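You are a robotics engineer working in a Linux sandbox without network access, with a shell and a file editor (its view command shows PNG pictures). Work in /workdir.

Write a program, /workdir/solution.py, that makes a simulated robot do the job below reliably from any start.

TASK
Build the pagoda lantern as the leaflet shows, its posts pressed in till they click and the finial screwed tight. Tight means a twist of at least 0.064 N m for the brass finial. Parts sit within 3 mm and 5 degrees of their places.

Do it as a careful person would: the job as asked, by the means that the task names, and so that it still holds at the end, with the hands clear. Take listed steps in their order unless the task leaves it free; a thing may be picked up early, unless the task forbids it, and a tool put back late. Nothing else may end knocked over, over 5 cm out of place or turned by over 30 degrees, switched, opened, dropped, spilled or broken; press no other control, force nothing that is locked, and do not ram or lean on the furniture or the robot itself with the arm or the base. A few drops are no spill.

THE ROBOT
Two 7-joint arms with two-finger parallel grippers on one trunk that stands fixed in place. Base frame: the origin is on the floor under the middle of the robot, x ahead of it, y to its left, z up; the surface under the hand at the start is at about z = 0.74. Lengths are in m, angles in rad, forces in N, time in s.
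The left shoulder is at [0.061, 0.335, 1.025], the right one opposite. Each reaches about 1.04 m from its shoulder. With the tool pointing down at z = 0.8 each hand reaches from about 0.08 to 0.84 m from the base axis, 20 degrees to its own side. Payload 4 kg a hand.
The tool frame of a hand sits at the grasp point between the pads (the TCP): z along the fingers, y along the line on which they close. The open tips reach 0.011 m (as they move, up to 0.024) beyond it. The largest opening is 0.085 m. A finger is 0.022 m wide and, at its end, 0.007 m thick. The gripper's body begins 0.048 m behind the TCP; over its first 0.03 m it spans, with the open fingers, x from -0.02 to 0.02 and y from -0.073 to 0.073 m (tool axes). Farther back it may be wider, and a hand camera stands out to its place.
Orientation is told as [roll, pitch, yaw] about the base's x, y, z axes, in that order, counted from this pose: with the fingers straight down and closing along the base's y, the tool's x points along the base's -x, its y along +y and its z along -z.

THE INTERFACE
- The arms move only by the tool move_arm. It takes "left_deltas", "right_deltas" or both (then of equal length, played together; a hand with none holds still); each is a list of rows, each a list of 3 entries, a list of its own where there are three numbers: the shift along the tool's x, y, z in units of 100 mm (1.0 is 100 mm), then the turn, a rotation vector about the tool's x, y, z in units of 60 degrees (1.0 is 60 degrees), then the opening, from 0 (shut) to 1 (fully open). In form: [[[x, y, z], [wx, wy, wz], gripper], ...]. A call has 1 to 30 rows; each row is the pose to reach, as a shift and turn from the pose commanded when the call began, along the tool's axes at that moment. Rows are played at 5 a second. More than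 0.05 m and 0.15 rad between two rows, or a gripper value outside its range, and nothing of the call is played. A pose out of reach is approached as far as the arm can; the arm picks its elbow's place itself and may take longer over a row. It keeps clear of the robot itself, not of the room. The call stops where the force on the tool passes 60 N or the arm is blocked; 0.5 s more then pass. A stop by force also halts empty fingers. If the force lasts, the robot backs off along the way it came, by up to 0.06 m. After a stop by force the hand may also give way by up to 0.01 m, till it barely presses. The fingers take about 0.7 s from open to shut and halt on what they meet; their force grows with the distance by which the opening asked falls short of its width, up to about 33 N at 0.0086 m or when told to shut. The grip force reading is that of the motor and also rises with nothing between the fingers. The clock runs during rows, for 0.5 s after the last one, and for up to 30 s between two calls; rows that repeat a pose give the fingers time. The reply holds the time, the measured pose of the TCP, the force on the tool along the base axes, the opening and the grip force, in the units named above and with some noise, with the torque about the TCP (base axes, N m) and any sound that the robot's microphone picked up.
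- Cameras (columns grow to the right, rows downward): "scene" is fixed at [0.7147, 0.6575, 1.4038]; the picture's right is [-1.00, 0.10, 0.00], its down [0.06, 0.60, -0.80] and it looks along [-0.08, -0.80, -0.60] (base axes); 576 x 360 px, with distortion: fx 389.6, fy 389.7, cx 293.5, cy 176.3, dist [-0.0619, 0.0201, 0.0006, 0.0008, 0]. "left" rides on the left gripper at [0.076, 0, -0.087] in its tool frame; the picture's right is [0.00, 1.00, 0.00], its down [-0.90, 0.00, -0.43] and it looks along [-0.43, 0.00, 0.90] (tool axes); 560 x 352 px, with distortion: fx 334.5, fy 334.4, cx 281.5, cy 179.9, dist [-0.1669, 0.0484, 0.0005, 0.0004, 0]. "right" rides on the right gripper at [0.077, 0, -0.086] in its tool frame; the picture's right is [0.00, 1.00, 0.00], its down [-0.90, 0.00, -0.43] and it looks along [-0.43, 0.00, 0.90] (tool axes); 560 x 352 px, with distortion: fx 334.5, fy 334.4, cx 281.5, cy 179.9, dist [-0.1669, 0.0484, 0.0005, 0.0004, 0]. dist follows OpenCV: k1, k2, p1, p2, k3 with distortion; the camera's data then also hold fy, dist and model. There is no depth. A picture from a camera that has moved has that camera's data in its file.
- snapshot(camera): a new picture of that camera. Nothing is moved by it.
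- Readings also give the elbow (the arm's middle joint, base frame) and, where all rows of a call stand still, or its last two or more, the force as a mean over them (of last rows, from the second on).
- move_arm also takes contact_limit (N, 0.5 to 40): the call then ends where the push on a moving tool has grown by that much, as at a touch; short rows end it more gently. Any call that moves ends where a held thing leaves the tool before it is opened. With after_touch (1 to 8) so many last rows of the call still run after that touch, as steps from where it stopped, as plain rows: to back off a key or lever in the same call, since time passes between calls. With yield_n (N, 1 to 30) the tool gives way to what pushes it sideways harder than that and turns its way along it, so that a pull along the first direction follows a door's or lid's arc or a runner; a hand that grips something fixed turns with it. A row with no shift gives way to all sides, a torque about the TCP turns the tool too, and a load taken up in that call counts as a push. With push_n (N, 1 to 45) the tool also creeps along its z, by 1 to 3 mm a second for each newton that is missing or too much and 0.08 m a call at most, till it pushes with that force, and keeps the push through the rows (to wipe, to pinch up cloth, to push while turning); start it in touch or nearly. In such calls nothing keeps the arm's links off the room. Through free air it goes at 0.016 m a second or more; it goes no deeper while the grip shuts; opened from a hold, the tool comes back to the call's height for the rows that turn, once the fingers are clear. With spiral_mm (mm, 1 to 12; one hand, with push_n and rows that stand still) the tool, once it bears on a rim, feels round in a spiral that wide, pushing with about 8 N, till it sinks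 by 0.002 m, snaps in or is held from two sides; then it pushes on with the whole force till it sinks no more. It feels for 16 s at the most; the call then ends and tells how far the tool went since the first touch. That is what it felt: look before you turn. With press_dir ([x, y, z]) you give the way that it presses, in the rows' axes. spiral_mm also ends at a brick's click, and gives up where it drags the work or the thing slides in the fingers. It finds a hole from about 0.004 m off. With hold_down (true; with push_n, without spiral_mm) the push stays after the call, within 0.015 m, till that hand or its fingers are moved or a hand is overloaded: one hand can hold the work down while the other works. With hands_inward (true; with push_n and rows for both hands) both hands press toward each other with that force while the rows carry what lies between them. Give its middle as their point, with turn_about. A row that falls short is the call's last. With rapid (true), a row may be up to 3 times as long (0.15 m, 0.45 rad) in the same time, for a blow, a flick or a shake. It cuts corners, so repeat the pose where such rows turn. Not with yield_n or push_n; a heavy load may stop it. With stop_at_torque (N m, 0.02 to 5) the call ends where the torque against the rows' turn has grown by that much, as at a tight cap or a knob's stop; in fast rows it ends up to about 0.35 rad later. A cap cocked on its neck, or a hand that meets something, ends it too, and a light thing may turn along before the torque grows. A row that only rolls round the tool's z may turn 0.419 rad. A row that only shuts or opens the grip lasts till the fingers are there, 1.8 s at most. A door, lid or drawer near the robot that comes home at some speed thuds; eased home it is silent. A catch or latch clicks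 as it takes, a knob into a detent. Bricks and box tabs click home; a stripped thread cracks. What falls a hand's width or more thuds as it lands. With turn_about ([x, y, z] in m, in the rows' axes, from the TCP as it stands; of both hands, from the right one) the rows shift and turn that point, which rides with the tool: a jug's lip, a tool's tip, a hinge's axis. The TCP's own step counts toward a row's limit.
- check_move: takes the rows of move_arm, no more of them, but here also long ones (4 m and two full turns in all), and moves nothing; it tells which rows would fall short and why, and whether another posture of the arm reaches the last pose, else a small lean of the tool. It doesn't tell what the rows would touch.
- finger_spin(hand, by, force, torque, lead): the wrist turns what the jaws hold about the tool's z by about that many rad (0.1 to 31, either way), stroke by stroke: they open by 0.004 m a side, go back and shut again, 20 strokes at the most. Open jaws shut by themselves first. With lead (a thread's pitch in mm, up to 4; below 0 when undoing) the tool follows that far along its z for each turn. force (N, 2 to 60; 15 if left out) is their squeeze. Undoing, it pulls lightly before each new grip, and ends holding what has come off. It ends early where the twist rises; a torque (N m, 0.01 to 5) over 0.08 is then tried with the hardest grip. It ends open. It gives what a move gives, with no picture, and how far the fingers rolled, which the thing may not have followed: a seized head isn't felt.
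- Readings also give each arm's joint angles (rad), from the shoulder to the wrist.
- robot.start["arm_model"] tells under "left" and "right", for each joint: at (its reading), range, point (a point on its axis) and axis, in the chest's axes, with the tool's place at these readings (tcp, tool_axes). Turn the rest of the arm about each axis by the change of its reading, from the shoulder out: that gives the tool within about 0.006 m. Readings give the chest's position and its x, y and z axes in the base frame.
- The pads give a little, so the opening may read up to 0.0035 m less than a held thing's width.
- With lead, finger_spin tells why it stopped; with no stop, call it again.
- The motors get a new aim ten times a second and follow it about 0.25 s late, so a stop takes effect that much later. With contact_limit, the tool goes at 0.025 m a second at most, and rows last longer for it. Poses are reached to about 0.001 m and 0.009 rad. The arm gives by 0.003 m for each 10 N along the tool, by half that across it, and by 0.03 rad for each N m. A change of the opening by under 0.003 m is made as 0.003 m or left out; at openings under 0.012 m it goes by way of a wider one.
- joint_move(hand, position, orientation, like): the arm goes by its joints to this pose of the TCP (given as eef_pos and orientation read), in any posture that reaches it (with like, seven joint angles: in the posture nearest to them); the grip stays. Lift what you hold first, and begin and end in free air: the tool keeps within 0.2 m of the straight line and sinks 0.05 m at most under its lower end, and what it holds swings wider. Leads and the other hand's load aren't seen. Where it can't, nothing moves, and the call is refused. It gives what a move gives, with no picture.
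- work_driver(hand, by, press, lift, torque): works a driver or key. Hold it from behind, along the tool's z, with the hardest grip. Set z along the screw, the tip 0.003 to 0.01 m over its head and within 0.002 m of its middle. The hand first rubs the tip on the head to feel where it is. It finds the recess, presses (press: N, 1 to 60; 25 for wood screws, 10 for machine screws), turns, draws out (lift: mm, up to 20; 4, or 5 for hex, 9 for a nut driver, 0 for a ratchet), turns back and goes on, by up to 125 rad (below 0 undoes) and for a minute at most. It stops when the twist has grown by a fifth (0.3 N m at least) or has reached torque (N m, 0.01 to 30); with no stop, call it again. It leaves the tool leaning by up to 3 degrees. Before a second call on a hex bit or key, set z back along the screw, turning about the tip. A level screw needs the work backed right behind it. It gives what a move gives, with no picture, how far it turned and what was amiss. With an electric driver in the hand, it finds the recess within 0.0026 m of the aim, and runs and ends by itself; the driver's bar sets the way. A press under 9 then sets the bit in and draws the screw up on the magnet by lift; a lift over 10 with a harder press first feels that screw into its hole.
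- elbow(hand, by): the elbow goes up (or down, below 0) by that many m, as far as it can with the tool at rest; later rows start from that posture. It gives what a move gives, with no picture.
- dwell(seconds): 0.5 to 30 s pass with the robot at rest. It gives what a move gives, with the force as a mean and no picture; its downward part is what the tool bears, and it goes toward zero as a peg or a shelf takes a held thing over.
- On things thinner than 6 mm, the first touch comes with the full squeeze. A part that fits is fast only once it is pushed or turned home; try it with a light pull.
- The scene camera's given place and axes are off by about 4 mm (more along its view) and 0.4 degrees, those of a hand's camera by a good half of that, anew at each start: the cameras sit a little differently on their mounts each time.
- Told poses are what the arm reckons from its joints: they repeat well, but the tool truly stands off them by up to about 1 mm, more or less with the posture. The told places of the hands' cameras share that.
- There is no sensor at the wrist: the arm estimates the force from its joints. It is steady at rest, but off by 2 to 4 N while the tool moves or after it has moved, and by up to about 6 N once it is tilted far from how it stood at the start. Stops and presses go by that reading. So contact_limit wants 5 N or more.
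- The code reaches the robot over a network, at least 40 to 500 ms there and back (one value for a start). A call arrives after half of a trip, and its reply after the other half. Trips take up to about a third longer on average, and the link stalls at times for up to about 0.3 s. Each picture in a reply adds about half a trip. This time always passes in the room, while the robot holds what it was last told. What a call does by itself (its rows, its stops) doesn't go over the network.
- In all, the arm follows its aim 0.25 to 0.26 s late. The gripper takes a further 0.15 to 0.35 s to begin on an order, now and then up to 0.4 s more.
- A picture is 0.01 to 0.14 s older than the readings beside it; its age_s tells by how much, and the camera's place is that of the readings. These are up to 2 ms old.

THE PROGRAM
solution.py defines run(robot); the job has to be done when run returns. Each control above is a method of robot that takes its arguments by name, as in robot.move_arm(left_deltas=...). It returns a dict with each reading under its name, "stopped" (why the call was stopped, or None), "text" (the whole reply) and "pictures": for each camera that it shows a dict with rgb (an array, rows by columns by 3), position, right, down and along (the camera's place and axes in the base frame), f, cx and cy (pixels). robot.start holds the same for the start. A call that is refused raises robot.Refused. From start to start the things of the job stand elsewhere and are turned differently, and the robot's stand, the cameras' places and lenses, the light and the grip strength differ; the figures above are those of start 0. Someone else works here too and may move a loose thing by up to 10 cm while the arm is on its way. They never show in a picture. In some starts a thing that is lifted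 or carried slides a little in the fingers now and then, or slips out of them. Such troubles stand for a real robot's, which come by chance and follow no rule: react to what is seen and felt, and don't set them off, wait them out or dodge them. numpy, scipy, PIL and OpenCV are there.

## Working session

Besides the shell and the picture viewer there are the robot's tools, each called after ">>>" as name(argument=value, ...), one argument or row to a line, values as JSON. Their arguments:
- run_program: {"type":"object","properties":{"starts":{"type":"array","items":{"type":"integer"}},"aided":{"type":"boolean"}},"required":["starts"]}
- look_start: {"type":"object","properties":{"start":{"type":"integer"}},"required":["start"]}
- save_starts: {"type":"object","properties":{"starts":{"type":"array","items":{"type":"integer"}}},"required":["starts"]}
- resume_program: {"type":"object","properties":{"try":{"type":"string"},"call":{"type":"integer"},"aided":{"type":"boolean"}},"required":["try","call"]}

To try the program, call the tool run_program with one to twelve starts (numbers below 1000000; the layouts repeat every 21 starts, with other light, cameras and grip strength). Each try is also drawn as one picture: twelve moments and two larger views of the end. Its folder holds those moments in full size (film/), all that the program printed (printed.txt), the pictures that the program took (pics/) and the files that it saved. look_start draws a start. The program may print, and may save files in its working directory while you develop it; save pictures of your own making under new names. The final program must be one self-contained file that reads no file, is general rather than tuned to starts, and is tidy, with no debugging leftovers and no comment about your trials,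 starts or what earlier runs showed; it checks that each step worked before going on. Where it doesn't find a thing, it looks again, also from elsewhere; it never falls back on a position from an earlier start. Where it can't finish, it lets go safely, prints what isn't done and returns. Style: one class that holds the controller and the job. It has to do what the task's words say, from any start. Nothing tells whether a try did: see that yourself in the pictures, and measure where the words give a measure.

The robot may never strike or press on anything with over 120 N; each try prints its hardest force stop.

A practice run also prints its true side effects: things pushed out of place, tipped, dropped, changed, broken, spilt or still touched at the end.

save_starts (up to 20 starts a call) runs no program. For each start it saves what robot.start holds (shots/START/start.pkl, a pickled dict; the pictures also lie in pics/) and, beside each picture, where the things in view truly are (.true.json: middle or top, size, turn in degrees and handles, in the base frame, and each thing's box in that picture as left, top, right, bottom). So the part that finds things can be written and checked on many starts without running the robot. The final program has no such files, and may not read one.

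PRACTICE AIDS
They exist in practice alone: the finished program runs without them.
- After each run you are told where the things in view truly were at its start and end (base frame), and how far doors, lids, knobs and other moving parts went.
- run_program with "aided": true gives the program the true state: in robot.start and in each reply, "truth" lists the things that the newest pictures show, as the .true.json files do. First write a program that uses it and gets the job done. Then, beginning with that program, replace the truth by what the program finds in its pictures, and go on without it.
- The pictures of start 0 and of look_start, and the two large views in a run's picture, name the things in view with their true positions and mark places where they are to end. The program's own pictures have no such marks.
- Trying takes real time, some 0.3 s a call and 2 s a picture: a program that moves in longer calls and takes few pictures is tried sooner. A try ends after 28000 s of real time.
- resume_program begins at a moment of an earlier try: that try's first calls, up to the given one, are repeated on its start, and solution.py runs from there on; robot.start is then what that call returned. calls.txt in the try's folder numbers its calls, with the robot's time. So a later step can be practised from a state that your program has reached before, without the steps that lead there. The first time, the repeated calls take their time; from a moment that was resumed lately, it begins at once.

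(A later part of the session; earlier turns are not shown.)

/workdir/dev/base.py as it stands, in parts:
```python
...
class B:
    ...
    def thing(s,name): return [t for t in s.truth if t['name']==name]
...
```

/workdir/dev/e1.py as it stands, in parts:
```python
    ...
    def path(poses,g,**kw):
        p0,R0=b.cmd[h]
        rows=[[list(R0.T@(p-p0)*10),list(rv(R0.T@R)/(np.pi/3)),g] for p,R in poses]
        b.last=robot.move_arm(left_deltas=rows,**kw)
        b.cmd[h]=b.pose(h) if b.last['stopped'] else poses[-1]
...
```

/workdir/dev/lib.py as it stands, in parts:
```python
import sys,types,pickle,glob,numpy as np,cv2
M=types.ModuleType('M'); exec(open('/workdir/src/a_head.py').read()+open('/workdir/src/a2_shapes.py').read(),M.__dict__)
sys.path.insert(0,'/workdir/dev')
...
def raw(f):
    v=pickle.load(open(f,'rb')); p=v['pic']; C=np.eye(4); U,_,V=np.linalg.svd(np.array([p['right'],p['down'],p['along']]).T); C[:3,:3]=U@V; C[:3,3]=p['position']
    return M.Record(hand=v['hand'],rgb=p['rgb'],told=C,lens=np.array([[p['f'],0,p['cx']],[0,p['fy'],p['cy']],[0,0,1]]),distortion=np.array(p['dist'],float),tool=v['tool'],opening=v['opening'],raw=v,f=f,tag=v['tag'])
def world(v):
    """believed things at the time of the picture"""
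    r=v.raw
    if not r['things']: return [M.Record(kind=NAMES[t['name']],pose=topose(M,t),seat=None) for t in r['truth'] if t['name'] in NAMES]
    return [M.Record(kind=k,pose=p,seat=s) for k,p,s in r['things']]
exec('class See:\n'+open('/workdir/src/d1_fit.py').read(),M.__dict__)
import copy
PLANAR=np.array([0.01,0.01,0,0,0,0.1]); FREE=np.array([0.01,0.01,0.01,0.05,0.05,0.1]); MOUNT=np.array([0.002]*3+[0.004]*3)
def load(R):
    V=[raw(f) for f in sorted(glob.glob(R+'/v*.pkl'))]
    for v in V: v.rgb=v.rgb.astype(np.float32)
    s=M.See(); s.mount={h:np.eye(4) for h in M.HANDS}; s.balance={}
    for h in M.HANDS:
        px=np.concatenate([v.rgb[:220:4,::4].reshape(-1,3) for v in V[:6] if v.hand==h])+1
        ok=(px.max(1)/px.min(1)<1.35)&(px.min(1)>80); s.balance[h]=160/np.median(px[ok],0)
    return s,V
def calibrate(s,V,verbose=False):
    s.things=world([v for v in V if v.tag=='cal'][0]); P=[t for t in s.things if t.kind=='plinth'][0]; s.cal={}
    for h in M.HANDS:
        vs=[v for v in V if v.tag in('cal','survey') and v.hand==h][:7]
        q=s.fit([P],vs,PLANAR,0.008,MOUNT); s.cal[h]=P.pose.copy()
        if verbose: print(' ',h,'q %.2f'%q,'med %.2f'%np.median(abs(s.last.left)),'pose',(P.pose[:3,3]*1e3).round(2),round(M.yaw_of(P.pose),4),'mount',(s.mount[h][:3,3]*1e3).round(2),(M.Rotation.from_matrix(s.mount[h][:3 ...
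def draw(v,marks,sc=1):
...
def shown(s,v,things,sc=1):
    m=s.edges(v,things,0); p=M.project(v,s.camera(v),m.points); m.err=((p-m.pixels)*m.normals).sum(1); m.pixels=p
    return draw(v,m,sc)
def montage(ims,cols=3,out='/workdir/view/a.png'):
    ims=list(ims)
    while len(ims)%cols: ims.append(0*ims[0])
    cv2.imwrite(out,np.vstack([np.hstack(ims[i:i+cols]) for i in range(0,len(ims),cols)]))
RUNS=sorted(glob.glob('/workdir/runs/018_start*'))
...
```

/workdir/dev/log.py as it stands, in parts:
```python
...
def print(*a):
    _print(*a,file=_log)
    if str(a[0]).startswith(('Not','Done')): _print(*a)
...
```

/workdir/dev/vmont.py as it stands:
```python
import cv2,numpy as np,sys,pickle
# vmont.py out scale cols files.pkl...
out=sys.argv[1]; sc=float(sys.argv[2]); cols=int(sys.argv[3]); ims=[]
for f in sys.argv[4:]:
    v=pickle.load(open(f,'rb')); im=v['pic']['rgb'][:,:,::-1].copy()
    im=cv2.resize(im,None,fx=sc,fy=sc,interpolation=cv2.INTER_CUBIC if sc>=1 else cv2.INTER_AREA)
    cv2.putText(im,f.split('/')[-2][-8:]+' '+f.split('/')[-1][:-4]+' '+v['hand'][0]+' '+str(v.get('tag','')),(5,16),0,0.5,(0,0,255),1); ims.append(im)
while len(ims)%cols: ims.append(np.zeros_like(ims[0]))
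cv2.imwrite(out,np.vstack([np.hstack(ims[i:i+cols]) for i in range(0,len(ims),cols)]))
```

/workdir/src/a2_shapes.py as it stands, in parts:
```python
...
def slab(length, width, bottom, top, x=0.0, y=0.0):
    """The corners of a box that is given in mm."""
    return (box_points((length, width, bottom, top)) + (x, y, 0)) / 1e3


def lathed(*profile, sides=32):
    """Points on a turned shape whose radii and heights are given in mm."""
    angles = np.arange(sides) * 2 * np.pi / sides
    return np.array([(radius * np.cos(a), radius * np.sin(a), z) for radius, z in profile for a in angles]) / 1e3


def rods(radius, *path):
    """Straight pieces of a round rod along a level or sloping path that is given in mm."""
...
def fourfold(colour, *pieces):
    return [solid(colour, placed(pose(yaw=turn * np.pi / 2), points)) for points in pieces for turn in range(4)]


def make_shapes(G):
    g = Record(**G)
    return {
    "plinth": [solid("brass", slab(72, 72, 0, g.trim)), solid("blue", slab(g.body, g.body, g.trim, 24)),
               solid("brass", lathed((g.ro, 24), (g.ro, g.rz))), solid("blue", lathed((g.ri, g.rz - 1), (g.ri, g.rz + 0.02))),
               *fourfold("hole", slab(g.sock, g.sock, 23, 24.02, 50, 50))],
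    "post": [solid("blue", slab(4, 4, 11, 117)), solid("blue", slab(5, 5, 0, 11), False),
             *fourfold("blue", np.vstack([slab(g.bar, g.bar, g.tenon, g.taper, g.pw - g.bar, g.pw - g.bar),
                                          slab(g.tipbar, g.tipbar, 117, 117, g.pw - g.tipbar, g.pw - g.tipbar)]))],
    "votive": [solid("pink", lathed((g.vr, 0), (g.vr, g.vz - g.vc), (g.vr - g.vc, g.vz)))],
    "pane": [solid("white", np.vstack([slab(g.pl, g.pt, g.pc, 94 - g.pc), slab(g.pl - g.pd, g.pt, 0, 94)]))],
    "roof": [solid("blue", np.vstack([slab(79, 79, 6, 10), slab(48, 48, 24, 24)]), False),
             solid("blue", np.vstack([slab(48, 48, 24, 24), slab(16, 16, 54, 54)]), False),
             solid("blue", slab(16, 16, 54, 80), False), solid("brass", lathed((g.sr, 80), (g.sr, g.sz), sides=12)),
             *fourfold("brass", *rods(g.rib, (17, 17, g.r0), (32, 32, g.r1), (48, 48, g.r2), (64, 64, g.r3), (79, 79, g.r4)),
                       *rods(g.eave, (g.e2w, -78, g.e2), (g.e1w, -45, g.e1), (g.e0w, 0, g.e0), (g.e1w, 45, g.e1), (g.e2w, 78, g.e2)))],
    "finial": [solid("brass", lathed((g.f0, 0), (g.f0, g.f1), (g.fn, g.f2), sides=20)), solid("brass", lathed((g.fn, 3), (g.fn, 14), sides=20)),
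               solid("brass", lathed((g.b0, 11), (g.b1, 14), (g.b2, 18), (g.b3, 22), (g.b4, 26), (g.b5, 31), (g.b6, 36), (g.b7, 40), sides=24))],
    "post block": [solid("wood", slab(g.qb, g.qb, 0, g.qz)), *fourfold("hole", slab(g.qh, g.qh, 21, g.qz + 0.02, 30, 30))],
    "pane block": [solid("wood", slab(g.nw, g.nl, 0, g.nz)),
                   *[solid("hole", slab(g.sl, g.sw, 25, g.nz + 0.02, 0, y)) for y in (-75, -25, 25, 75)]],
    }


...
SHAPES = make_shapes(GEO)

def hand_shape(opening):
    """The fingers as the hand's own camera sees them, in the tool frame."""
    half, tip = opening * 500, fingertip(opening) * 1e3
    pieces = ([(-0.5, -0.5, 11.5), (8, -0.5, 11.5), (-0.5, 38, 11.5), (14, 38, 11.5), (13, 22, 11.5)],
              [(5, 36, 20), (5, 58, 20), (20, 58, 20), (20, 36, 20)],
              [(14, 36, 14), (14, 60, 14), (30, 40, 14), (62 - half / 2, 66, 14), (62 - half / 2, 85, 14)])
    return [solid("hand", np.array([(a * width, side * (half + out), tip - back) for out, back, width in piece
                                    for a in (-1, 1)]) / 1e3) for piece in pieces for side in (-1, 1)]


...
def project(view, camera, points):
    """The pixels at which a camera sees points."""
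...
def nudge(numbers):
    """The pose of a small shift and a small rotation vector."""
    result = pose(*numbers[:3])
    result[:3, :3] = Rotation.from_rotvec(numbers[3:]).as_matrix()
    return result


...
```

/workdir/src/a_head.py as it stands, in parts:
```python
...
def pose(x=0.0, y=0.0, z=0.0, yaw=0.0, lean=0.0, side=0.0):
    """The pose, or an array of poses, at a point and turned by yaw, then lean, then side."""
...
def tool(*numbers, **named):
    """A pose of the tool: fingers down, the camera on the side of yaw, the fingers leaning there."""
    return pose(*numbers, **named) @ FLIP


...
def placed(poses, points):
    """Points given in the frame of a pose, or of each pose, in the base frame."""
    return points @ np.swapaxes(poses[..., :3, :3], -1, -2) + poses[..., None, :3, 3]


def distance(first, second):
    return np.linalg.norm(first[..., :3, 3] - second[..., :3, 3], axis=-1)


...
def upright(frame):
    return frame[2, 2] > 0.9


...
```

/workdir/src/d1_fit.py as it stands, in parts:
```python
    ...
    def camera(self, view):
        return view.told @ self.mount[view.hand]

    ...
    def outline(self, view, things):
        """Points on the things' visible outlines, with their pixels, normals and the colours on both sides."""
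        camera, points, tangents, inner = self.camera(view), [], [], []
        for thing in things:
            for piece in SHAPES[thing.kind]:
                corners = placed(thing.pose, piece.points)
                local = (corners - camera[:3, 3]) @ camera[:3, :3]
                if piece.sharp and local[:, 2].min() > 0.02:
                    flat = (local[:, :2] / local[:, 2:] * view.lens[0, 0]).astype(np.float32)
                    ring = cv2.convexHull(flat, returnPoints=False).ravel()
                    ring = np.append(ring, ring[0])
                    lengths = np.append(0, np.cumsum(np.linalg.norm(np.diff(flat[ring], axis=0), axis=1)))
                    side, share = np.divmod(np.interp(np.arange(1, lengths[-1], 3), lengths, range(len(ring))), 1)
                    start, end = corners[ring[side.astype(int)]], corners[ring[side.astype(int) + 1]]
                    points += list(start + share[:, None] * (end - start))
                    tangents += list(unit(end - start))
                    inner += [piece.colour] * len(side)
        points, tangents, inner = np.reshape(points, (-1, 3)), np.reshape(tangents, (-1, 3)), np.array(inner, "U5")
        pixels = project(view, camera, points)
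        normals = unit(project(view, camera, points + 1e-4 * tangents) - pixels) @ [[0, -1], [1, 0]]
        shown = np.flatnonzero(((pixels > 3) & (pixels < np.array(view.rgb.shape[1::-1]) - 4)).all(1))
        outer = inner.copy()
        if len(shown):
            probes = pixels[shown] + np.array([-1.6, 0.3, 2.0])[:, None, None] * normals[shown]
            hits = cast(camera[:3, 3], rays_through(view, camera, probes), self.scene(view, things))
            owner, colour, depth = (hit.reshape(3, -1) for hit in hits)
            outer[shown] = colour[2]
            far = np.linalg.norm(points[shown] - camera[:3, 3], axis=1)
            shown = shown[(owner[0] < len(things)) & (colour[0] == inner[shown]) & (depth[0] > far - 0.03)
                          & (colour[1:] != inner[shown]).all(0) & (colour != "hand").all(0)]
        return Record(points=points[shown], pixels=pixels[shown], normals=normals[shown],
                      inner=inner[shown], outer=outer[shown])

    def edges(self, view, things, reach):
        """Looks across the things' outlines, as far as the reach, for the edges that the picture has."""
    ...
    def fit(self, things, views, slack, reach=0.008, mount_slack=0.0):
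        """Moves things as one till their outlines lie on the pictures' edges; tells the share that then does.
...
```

View /workdir/start0/pics/000_scene.png

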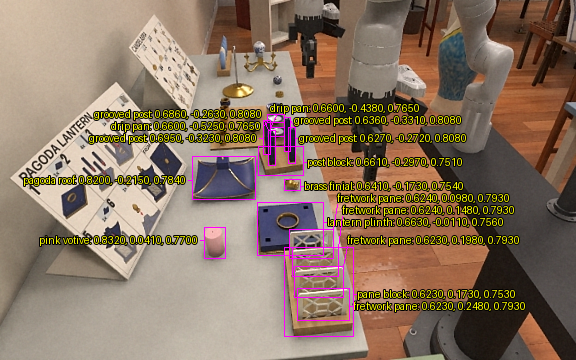

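```bash
cd /workdir; export OMP_NUM_THREADS=1 OPENBLAS_NUM_THREADS=1; python3 dev/vmont.py view/a.png 1 3 runs/018_start0/v00[1-6].pkl runs/018_start7/v00[1-6].pkl; python3 -c "
import pickle
v=pickle.load(open('runs/018_start0/v005.pkl','rb'))
for t in v['truth']: print(t)"
```

```text
{'name': 'lantern plinth', 'centre': [0.663, -0.011, 0.756], 'size': [0.144, 0.144, 0.033], 'yaw': -179.0, 'tilt': 0, 'foot_top_z': [0.74, 0.773]}
{'name': 'fretwork pane', 'centre': [0.623, 0.248, 0.793], 'size': [0.091, 0.003, 0.094], 'yaw': 0.0, 'tilt': 0, 'foot_top_z': [0.746, 0.84]}
{'name': 'fretwork pane', 'centre': [0.623, 0.198, 0.793], 'size': [0.091, 0.003, 0.094], 'yaw': 0.0, 'tilt': 0, 'foot_top_z': [0.746, 0.84]}
{'name': 'fretwork pane', 'centre': [0.624, 0.148, 0.793], 'size': [0.091, 0.003, 0.094], 'yaw': 0.0, 'tilt': 0, 'foot_top_z': [0.746, 0.84]}
{'name': 'fretwork pane', 'centre': [0.624, 0.098, 0.793], 'size': [0.091, 0.003, 0.094], 'yaw': 0.0, 'tilt': 0, 'foot_top_z': [0.746, 0.84]}
{'name': 'pink votive', 'centre': [0.832, 0.041, 0.77], 'size': [0.04, 0.04, 0.06], 'yaw': 165.0, 'tilt': 0, 'foot_top_z': [0.74, 0.8]}
{'name': 'pagoda roof', 'centre': [0.82, -0.215, 0.784], 'size': [0.16, 0.16, 0.089], 'yaw': -90.0, 'tilt': 0, 'foot_top_z': [0.74, 0.829]}
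{'name': 'grooved post', 'centre': [0.627, -0.272, 0.808], 'size': [0.016, 0.016, 0.117], 'yaw': -82.0, 'tilt': 0, 'foot_top_z': [0.75, 0.867]}
{'name': 'grooved post', 'centre': [0.636, -0.331, 0.808], 'size': [0.016, 0.016, 0.117], 'yaw': -82.0, 'tilt': 0, 'foot_top_z': [0.75, 0.867]}
{'name': 'grooved post', 'centre': [0.695, -0.323, 0.808], 'size': [0.016, 0.016, 0.117], 'yaw': -82.0, 'tilt': 0, 'foot_top_z': [0.75, 0.867]}
{'name': 'grooved post', 'centre': [0.686, -0.263, 0.808], 'size': [0.016, 0.016, 0.117], 'yaw': -82.0, 'tilt': 0, 'foot_top_z': [0.75, 0.867]}
{'name': 'brass finial', 'centre': [0.641, -0.173, 0.754], 'size': [0.027, 0.027, 0.04], 'yaw': 152.0, 'tilt': 85, 'foot_top_z': [0.739, 0.769]}
{'name': 'post block', 'centre': [0.661, -0.297, 0.751], 'size': [0.11, 0.11, 0.022], 'yaw': -82.0, 'tilt': 0, 'foot_top_z': [0.74, 0.762]}
{'name': 'pane block', 'centre': [0.623, 0.173, 0.753], 'size': [0.19, 0.11, 0.026], 'yaw': -90.0, 'tilt': 0, 'foot_top_z': [0.74, 0.766]}
{'name': 'drip pan', 'centre': [0.66, -0.438, 0.765], 'size': [0.056, 0.053, 0.01], 'yaw': -90.0, 'tilt': 0, 'foot_top_z': [0.76, 0.77]}
{'name': 'plain brass cup', 'centre': [0.835, -0.405, 0.771], 'size': [0.031, 0.03, 0.038], 'yaw': -90.0, 'tilt': 0, 'foot_top_z': [0.752, 0.79]}
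```

View /workdir/view/a.png

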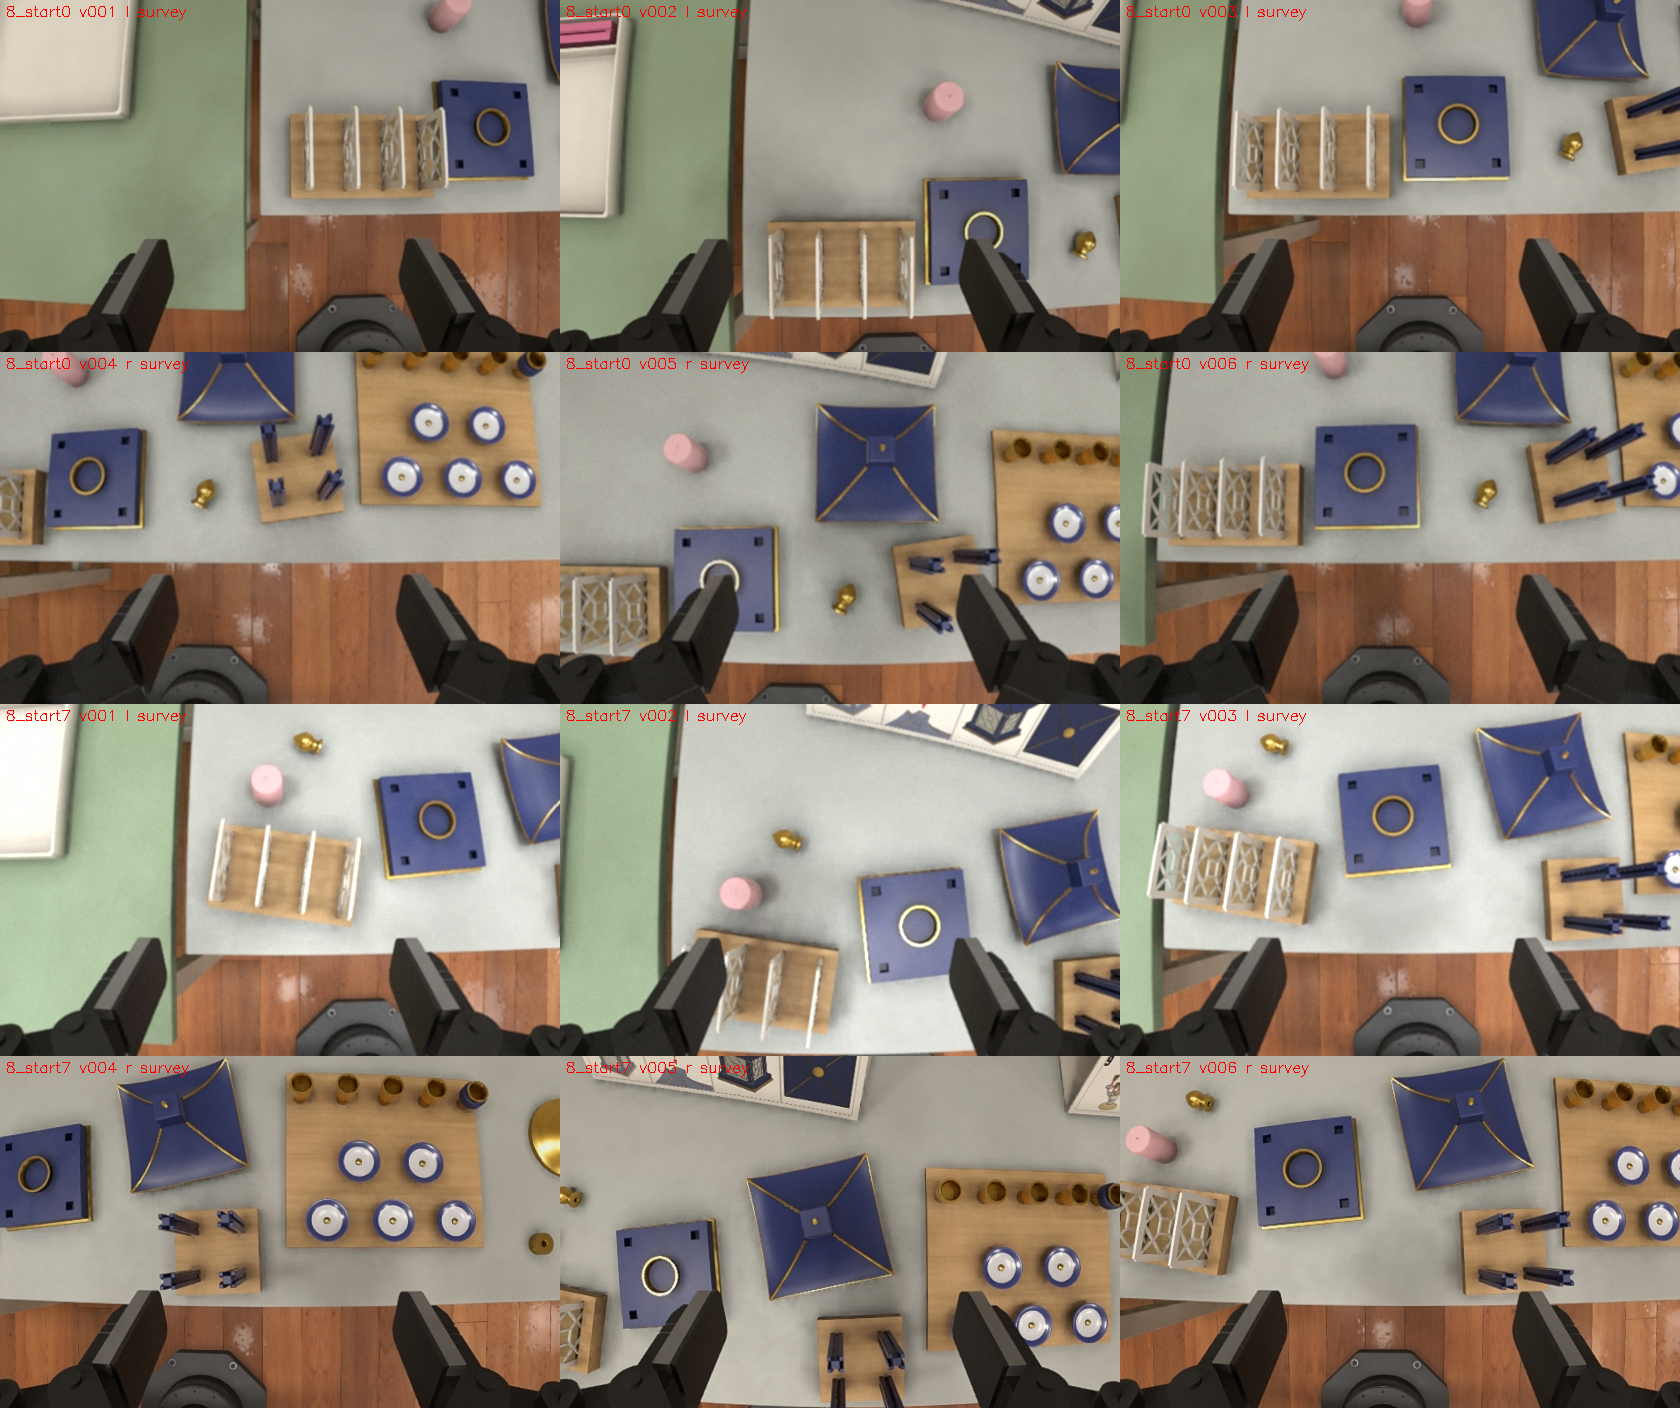

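```bash
cd /workdir; export OMP_NUM_THREADS=1 OPENBLAS_NUM_THREADS=1; R=runs/018_start0; python3 dev/vmont.py view/a.png 1 3 $R/v015.pkl $R/v016.pkl $R/v018.pkl $R/v040.pkl $R/v042.pkl $R/v043.pkl $R/v060.pkl $R/v062.pkl $R/v063.pkl $R/v069.pkl $R/v070.pkl $R/v072.pkl
```

```text
(no output)
```

View /workdir/view/a.png

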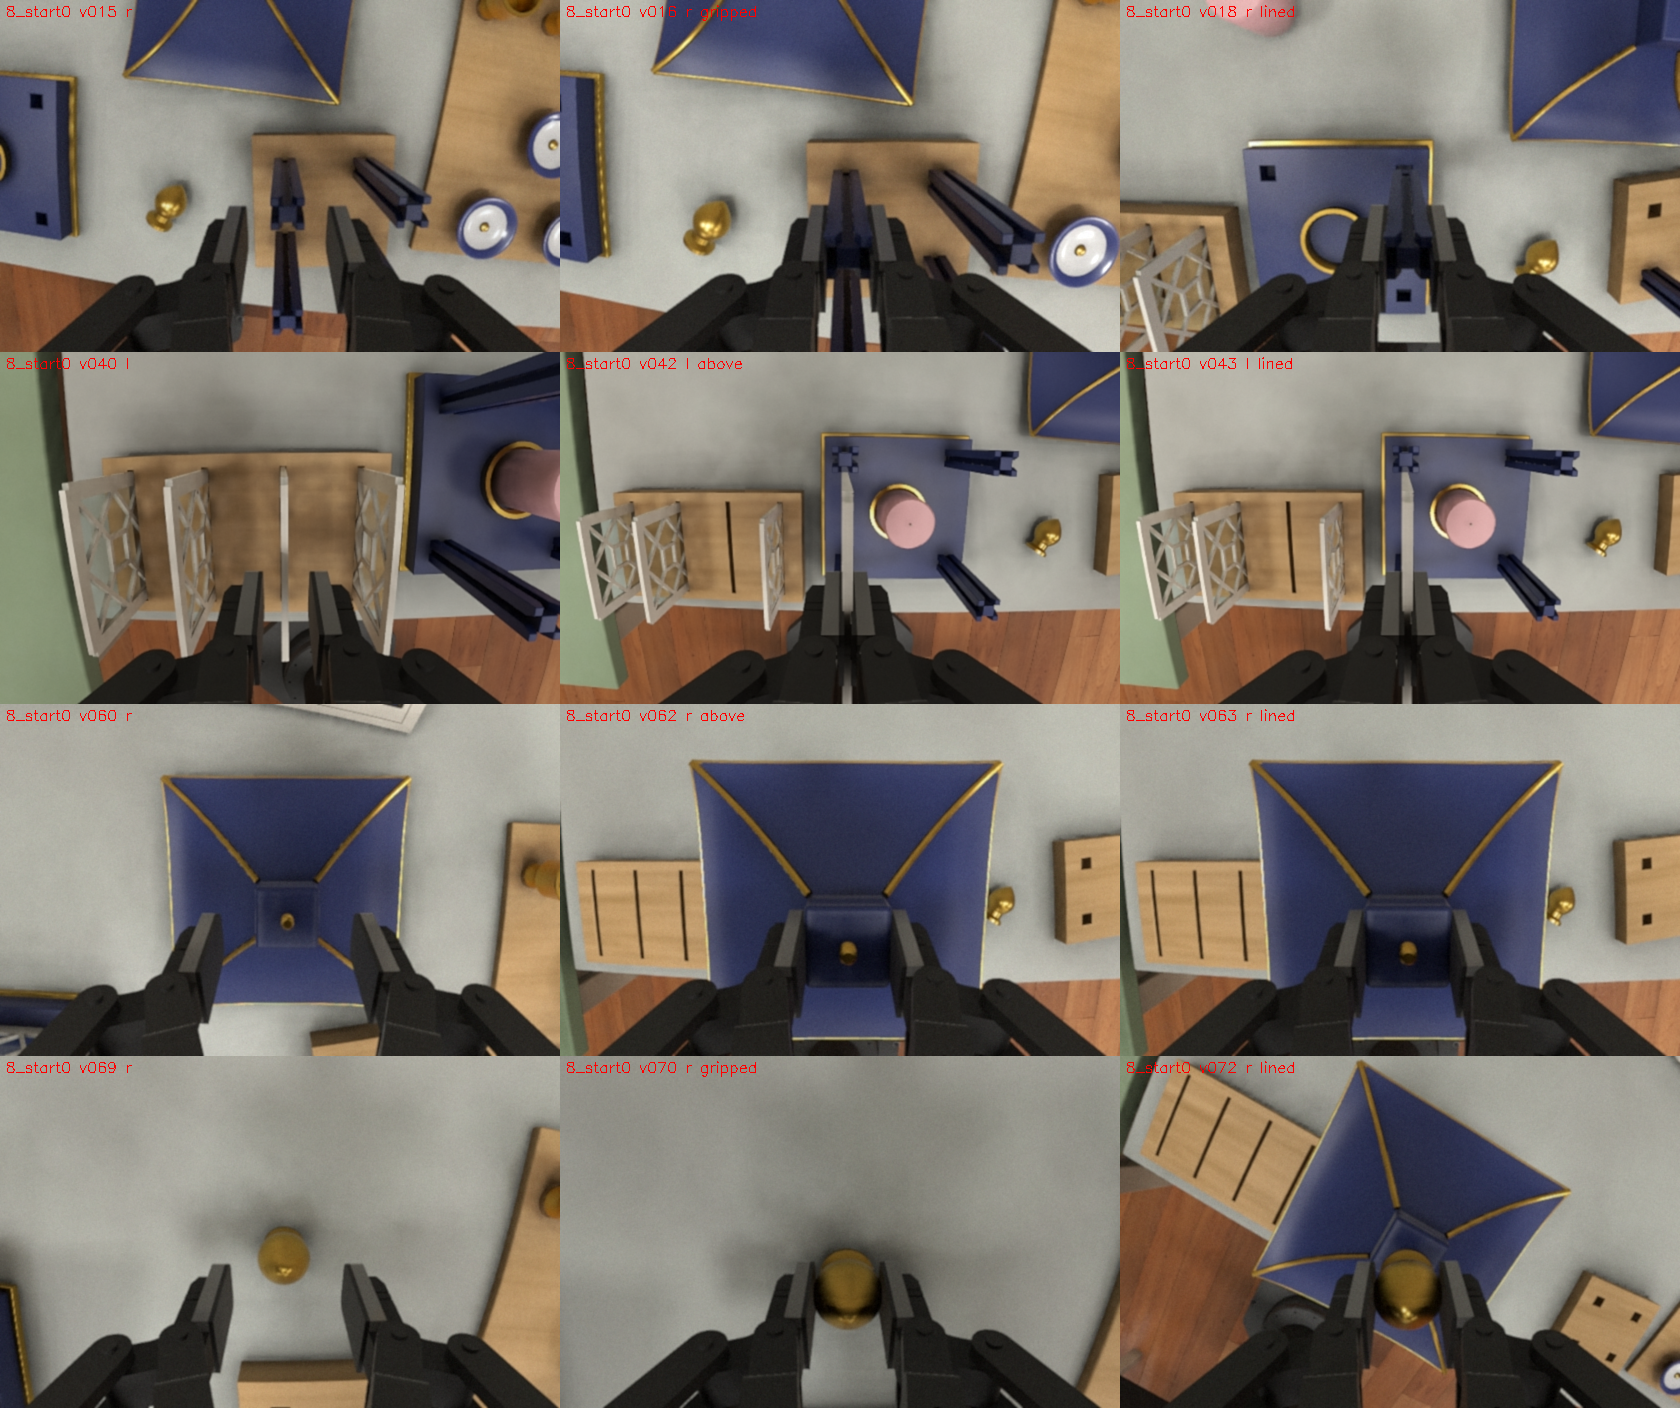

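```bash
cd /workdir; export OMP_NUM_THREADS=1 OPENBLAS_NUM_THREADS=1; cat > dev/t_geo.py <<'EOF'
from lib import *
import json,os,time
from scipy.spatial import ConvexHull
def solid(colour, points, sharp=True):
    return M.Record(colour=colour, points=np.array(points), sharp=sharp, planes=np.unique(ConvexHull(points).equations.round(7), axis=0))
M.solid=solid
src=open('/workdir/src/d1_fit.py').read()
src=src.replace("inner = self.camera(view), [], [], []","inner = self.camera(view), [], [], []; ref=[]").replace("for piece in SHAPES[thing.kind]:","for pi,piece in enumerate(SHAPES[thing.kind]):")
src=src.replace("inner += [piece.colour] * len(side)","inner += [piece.colour] * len(side); ref+=[(pi,ring[int(a)],ring[int(a)+1],b) for a,b in zip(side,share)]").replace("return Record(points=points[shown],","return Record(ref=np.reshape(ref,(-1,4))[shown],points=points[shown],")
exec('class See:\n'+src,M.__dict__)
G=dict(M.GEO)
if os.path.exists('/workdir/dev/geo.json'): G.update(json.load(open('/workdir/dev/geo.json')))
M.SHAPES=M.make_shapes(G)
P={'plinth':'trim body ro ri rz sock','post':'bar tipbar pw tenon taper','votive':'vr vz vc','pane':'pl pt pc pd','roof':'sr sz rib r0 r1 r2 r3 r4 eave e0 e1 e2 e0w e1w e2w',
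'finial':'f0 f1 f2 fn b0 b1 b2 b3 b4 b5 b6 b7','post block':'qb qz qh','pane block':'nw nl nz sl sw'}
D=[]
for R in RUNS:
    s,V=load(R); calibrate(s,V); D.append((s,V))
def groups(kind):
    for s,V in D:
        W=world([v for v in V if v.tag=='cal'][0])
        for h in M.HANDS:
            vs=[v for v in V[:14] if v.hand==h]
            for t in W:
                if t.kind==kind: yield s,W,t,vs
        for v in V[14:]:
            if v.tag in('','left','gripped'):
                W=world(v)
                for t in W:
                    if t.kind==kind and np.linalg.norm(t.pose[:2,3]-v.tool[:2,3])<0.12: yield s,W,t,[v]
for kind in sys.argv[1:]:
    names=P[kind].split(); GR=list(groups(kind)); 
    if len(GR)>70: GR=GR[::len(GR)//70+1]
    for it in range(4):
        H=np.eye(len(names))/1.5**2; g=np.zeros(len(names)); Q=[]; med=[]
        SH=[M.make_shapes({**G,n:G[n]+0.1})[kind] for n in names]
        for s,W,t,vs in GR:
            s.things=W; slack=PLANAR.copy()
            if kind=='finial' and not M.upright(t.pose): slack=np.array([.01,.01,.001,.03,.03,.2])
            if kind in('post','pane'): slack=np.array([.002,.002,0,.005,.005,.03])
            q=s.fit([t],vs,slack,0.005 if it==0 else 0.003); Q.append(q)
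            if q<0.25: continue
            A=[];B=[];r=[]
            for v in vs:
                m=s.edges(v,[t],0.0025); ok=m.found
                if not ok.any(): continue
                ref=m.ref[ok]; C=s.camera(v)
                def err(S,T):
                    p=np.array([S[int(a)].points[int(b)]*(1-d)+S[int(a)].points[int(c)]*d for a,b,c,d in ref])
                    return ((M.project(v,C,M.placed(T,p))-m.pixels[ok])*m.normals[ok]).sum(1)
                e=err(M.SHAPES[kind],t.pose); r.append(e)
                A.append(np.column_stack([(err(S,t.pose)-e)/0.1 for S in SH]))
                pv=M.pose(*t.pose[:3,3]); B.append(np.column_stack([(err(M.SHAPES[kind],pv@M.nudge(0.01*c)@np.linalg.inv(pv)@t.pose)-e)/0.01 for c in np.diag(slack)]))
            if not r: continue
            A=np.vstack(A);B=np.vstack(B);r=np.concatenate(r); w=0.3/(1+(r/(1.5 if it<2 else 0.8))**2); med.append(np.median(abs(r)))
            K=np.linalg.inv(B.T*w@B+np.eye(6)); AB=A.T*w@B
            H+=A.T*w@A-AB@K@AB.T; g+=A.T*w@r-AB@K@(B.T*w@r)
        d=-np.linalg.solve(H,g)
        for n,x in zip(names,d): G[n]=round(G[n]+float(np.clip(x,-2,2)),2)
        M.SHAPES=M.make_shapes(G)
        print(kind,len(GR),'q',np.percentile(Q,[10,50,90]).round(2),'med %.2f'%np.median(med),{n:G[n] for n in names},flush=True)
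    print('  sd',np.sqrt(np.diag(np.linalg.inv(H))).round(2))
    json.dump({n:G[n] for n in names},open('/workdir/dev/geo_%s.json'%kind.replace(' ','_'),'w'))
EOF
(timeout 560 python3 dev/t_geo.py plinth post votive pane > /tmp/g1.txt 2>&1 &  timeout 560 python3 dev/t_geo.py roof finial "post block" "pane block" > /tmp/g2.txt 2>&1; wait); cat /tmp/g1.txt /tmp/g2.txt
```

```text
plinth 69 q [0.   0.78 0.86] med 0.26 {'trim': 5.33, 'body': 67.98, 'ro': 26.0, 'ri': 22.22, 'rz': 33.38, 'sock': 5.92}
plinth 69 q [0.   0.79 0.86] med 0.25 {'trim': 5.73, 'body': 67.98, 'ro': 26.07, 'ri': 21.7, 'rz': 32.86, 'sock': 5.92}
plinth 69 q [0.   0.79 0.86] med 0.24 {'trim': 5.85, 'body': 67.97, 'ro': 26.14, 'ri': 21.24, 'rz': 32.66, 'sock': 5.91}
plinth 69 q [0.   0.81 0.88] med 0.23 {'trim': 5.87, 'body': 67.96, 'ro': 26.18, 'ri': 20.88, 'rz': 32.46, 'sock': 5.91}
  sd [0.18 0.01 0.03 0.03 0.14 0.02]
post 66 q [0.   0.84 0.96] med 0.26 {'bar': 2.83, 'tipbar': 1.84, 'pw': 7.87, 'tenon': 11.91, 'taper': 111.07}
post 66 q [0.   0.85 0.97] med 0.17 {'bar': 2.8, 'tipbar': 1.82, 'pw': 7.84, 'tenon': 12.13, 'taper': 111.46}
post 66 q [0.   0.84 0.97] med 0.17 {'bar': 2.8, 'tipbar': 1.81, 'pw': 7.83, 'tenon': 12.27, 'taper': 111.52}
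post 66 q [0.   0.84 0.96] med 0.18 {'bar': 2.79, 'tipbar': 1.81, 'pw': 7.83, 'tenon': 12.37, 'taper': 111.56}
  sd [0.04 0.05 0.02 0.38 0.47]
votive 65 q [0.   0.75 0.89] med 0.32 {'vr': 19.99, 'vz': 59.34, 'vc': 1.29}
votive 65 q [0.   0.84 0.95] med 0.24 {'vr': 20.0, 'vz': 59.32, 'vc': 1.53}
votive 65 q [0.   0.87 0.97] med 0.25 {'vr': 20.01, 'vz': 59.37, 'vc': 1.65}
votive 65 q [0.   0.85 0.97] med 0.25 {'vr': 20.01, 'vz': 59.44, 'vc': 1.74}
  sd [0.03 1.05 1.06]
pane 64 q [0.   0.8  0.98] med 0.15 {'pl': 45.48, 'pt': 1.61, 'pc': 3.37, 'pd': 2.55}
pane 64 q [0.   0.82 0.98] med 0.13 {'pl': 45.49, 'pt': 1.63, 'pc': 3.36, 'pd': 3.11}
pane 64 q [0.   0.81 0.98] med 0.12 {'pl': 45.49, 'pt': 1.64, 'pc': 3.38, 'pd': 3.45}
pane 64 q [0.   0.81 0.98] med 0.14 {'pl': 45.5, 'pt': 1.64, 'pc': 3.39, 'pd': 3.61}
  sd [0.07 0.03 0.34 0.42]bash:  3686 Killed                     timeout 560 python3 dev/t_geo.py roof finial "post block" "pane block" > /tmp/g2.txt 2>&1
```

```bash
cd /workdir; export OMP_NUM_THREADS=1 OPENBLAS_NUM_THREADS=1; timeout 570 python3 dev/t_geo.py roof finial "post block" "pane block"
```

```text
roof 65 q [0.29 0.42 0.74] med 0.94 {'sr': 2.73, 'sz': 88.49, 'rib': 1.64, 'r0': 57.68, 'r1': 41.36, 'r2': 29.49, 'r3': 24.43, 'r4': 26.15, 'eave': 0.84, 'e0': 13.25, 'e1': 15.61, 'e2': 23.91, 'e0w': 80.09, 'e1w': 80.13, 'e2w': 80.0}
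roof 65 q [0.45 0.6  0.85] med 0.48 {'sr': 2.78, 'sz': 88.04, 'rib': 1.52, 'r0': 57.62, 'r1': 41.12, 'r2': 29.1, 'r3': 24.18, 'r4': 27.03, 'eave': 0.88, 'e0': 13.53, 'e1': 15.57, 'e2': 24.33, 'e0w': 80.47, 'e1w': 80.45, 'e2w': 80.42}
roof 65 q [0.5  0.61 0.86] med 0.32 {'sr': 2.82, 'sz': 87.72, 'rib': 1.5, 'r0': 57.55, 'r1': 41.0, 'r2': 28.98, 'r3': 24.1, 'r4': 27.26, 'eave': 0.95, 'e0': 13.6, 'e1': 15.56, 'e2': 24.37, 'e0w': 80.56, 'e1w': 80.53, 'e2w': 80.5}
roof 65 q [0.5  0.62 0.85] med 0.28 {'sr': 2.85, 'sz': 87.52, 'rib': 1.5, 'r0': 57.49, 'r1': 40.92, 'r2': 28.91, 'r3': 24.03, 'r4': 27.34, 'eave': 0.99, 'e0': 13.64, 'e1': 15.57, 'e2': 24.36, 'e0w': 80.6, 'e1w': 80.57, 'e2w': 80.52}
  sd [0.05 0.3  0.01 0.16 0.12 0.11 0.13 0.22 0.02 0.1  0.09 0.12 0.04 0.03 0.04]
finial 52 q [0.72 0.93 0.98] med 0.25 {'f0': 11.9, 'f1': 3.29, 'f2': 5.2, 'fn': 7.98, 'b0': 8.23, 'b1': 10.53, 'b2': 12.58, 'b3': 13.36, 'b4': 12.71, 'b5': 10.12, 'b6': 5.75, 'b7': 0.9}
finial 52 q [0.69 0.94 1.  ] med 0.22 {'f0': 11.87, 'f1': 3.14, 'f2': 5.35, 'fn': 7.99, 'b0': 8.26, 'b1': 10.51, 'b2': 12.51, 'b3': 13.33, 'b4': 12.68, 'b5': 10.14, 'b6': 5.82, 'b7': 0.86}
finial 52 q [0.7  0.94 1.  ] med 0.22 {'f0': 11.87, 'f1': 3.06, 'f2': 5.52, 'fn': 8.0, 'b0': 8.25, 'b1': 10.51, 'b2': 12.5, 'b3': 13.32, 'b4': 12.68, 'b5': 10.15, 'b6': 5.82, 'b7': 0.9}
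finial 52 q [0.71 0.95 1.  ] med 0.22 {'f0': 11.87, 'f1': 3.02, 'f2': 5.6, 'fn': 7.99, 'b0': 8.28, 'b1': 10.5, 'b2': 12.49, 'b3': 13.32, 'b4': 12.68, 'b5': 10.15, 'b6': 5.83, 'b7': 0.93}
  sd [0.06 0.21 0.34 0.1  0.26 0.16 0.12 0.06 0.07 0.1  0.16 0.25]
post block 66 q [0.82 0.98 1.  ] med 0.23 {'qb': 54.91, 'qz': 21.81, 'qh': 6.01}
post block 66 q [0.86 0.98 1.  ] med 0.17 {'qb': 54.91, 'qz': 21.79, 'qh': 6.01}
post block 66 q [0.86 0.98 1.  ] med 0.17 {'qb': 54.91, 'qz': 21.78, 'qh': 6.02}
post block 66 q [0.86 0.98 1.  ] med 0.18 {'qb': 54.9, 'qz': 21.78, 'qh': 6.02}
  sd [0.03 0.08 0.03]
pane block 60 q [0.79 0.91 0.99] med 0.18 {'nw': 54.88, 'nl': 94.87, 'nz': 26.15, 'sl': 46.42, 'sw': 1.81}
pane block 60 q [0.8  0.95 1.  ] med 0.17 {'nw': 54.86, 'nl': 94.86, 'nz': 26.17, 'sl': 46.47, 'sw': 1.79}
pane block 60 q [0.8  0.95 1.  ] med 0.17 {'nw': 54.87, 'nl': 94.86, 'nz': 26.14, 'sl': 46.48, 'sw': 1.81}
pane block 60 q [0.8  0.94 1.  ] med 0.17 {'nw': 54.87, 'nl': 94.86, 'nz': 26.14, 'sl': 46.48, 'sw': 1.81}
  sd [0.03 0.04 0.06 0.06 0.02]
```

```bash
cd /workdir; export OMP_NUM_THREADS=1 OPENBLAS_NUM_THREADS=1; cp src/a2_shapes.py dev/a2_param.py; python3 - <<'EOF'
s=open('src/a2_shapes.py').read()
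a=s.index('def make_shapes'); b=s.index('def hand_shape')
s=s[:a]+'''SHAPES = {
    "plinth": [solid("brass", slab(72, 72, 0, 6)), solid("blue", slab(68, 68, 6, 24)),
               solid("brass", lathed((26, 24), (26, 33))), solid("blue", lathed((21, 32), (21, 33.02)), False),
               *fourfold("hole", slab(5.9, 5.9, 23, 24.02, 50, 50))],
    "post": [solid("blue", slab(4, 4, 11, 117)), solid("blue", slab(5, 5, 0, 11), False),
             *fourfold("blue", np.vstack([slab(2.8, 2.8, 12, 111, 5.05, 5.05), slab(1.8, 1.8, 117, 117, 6.05, 6.05)]))],
    "votive": [solid("pink", lathed((20, 0), (20, 57.8), (18.3, 59.5)))],
    "pane": [solid("white", np.vstack([slab(45.5, 1.6, 3.5, 90.5), slab(42, 1.6, 0, 94)]))],
    "roof": [solid("blue", np.vstack([slab(79, 79, 6, 10), slab(48, 48, 24, 24)]), False),
             solid("blue", np.vstack([slab(48, 48, 24, 24), slab(16, 16, 54, 54)]), False),
             solid("blue", slab(16, 16, 54, 80), False), solid("brass", lathed((2.9, 80), (2.9, 88), sides=12)),
             *fourfold("brass", *rods(1.5, (17, 17, 57.5), (32, 32, 41), (48, 48, 29), (64, 64, 24), (79, 79, 27.3)),
                       *rods(1, *[(80.5, y, 13.6 + 10.8 * abs(y / 78) ** 3) for y in (-78, -45, 0, 45, 78)]))],
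    "finial": [solid("brass", lathed((11.9, 0), (11.9, 3), (8, 5.6), sides=20)),
               solid("brass", lathed((8, 3), (8, 14), sides=20)),
               solid("brass", lathed((8.3, 11), (10.5, 14), (12.5, 18), (13.3, 22), (12.7, 26), (10.2, 31), (5.8, 36),
                                     (0.9, 40), sides=24))],
    "post block": [solid("wood", slab(54.9, 54.9, 0, 22)), *fourfold("hole", slab(6, 6, 21, 22.02, 30, 30))],
    "pane block": [solid("wood", slab(54.9, 94.9, 0, 26)),
                   *[solid("hole", slab(46.5, 1.8, 25, 26.02, 0, y)) for y in (-75, -25, 25, 75)]],
}


'''+s[b:]
open('src/a2_shapes.py','w').write(s)
EOF
cat > dev/t_show.py <<'EOF'
from lib import *
R=sys.argv[1]; s,V=load(R); calibrate(s,V); ims=[]
for a in sys.argv[2:]:
    n,kind=a.split(':'); v=V[int(n)-1]; s.things=world(v if v.raw['things'] else V[6])
    held=v.raw['held']; 
    t=min([t for t in s.things if t.kind==kind],key=lambda t:M.distance(t.pose,v.tool))
    print(a,s.fit([t],[v],PLANAR,0.004)); ims.append(shown(s,v,[t],2))
montage(ims,2)
EOF
python3 dev/t_show.py runs/018_start0 5:roof 60:roof 15:post 69:finial
```

```text
5:roof 0.9157894736842105
60:roof 0.5673854447439353
15:post 0.958904109589041
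69:finial 0.8983050847457628
```

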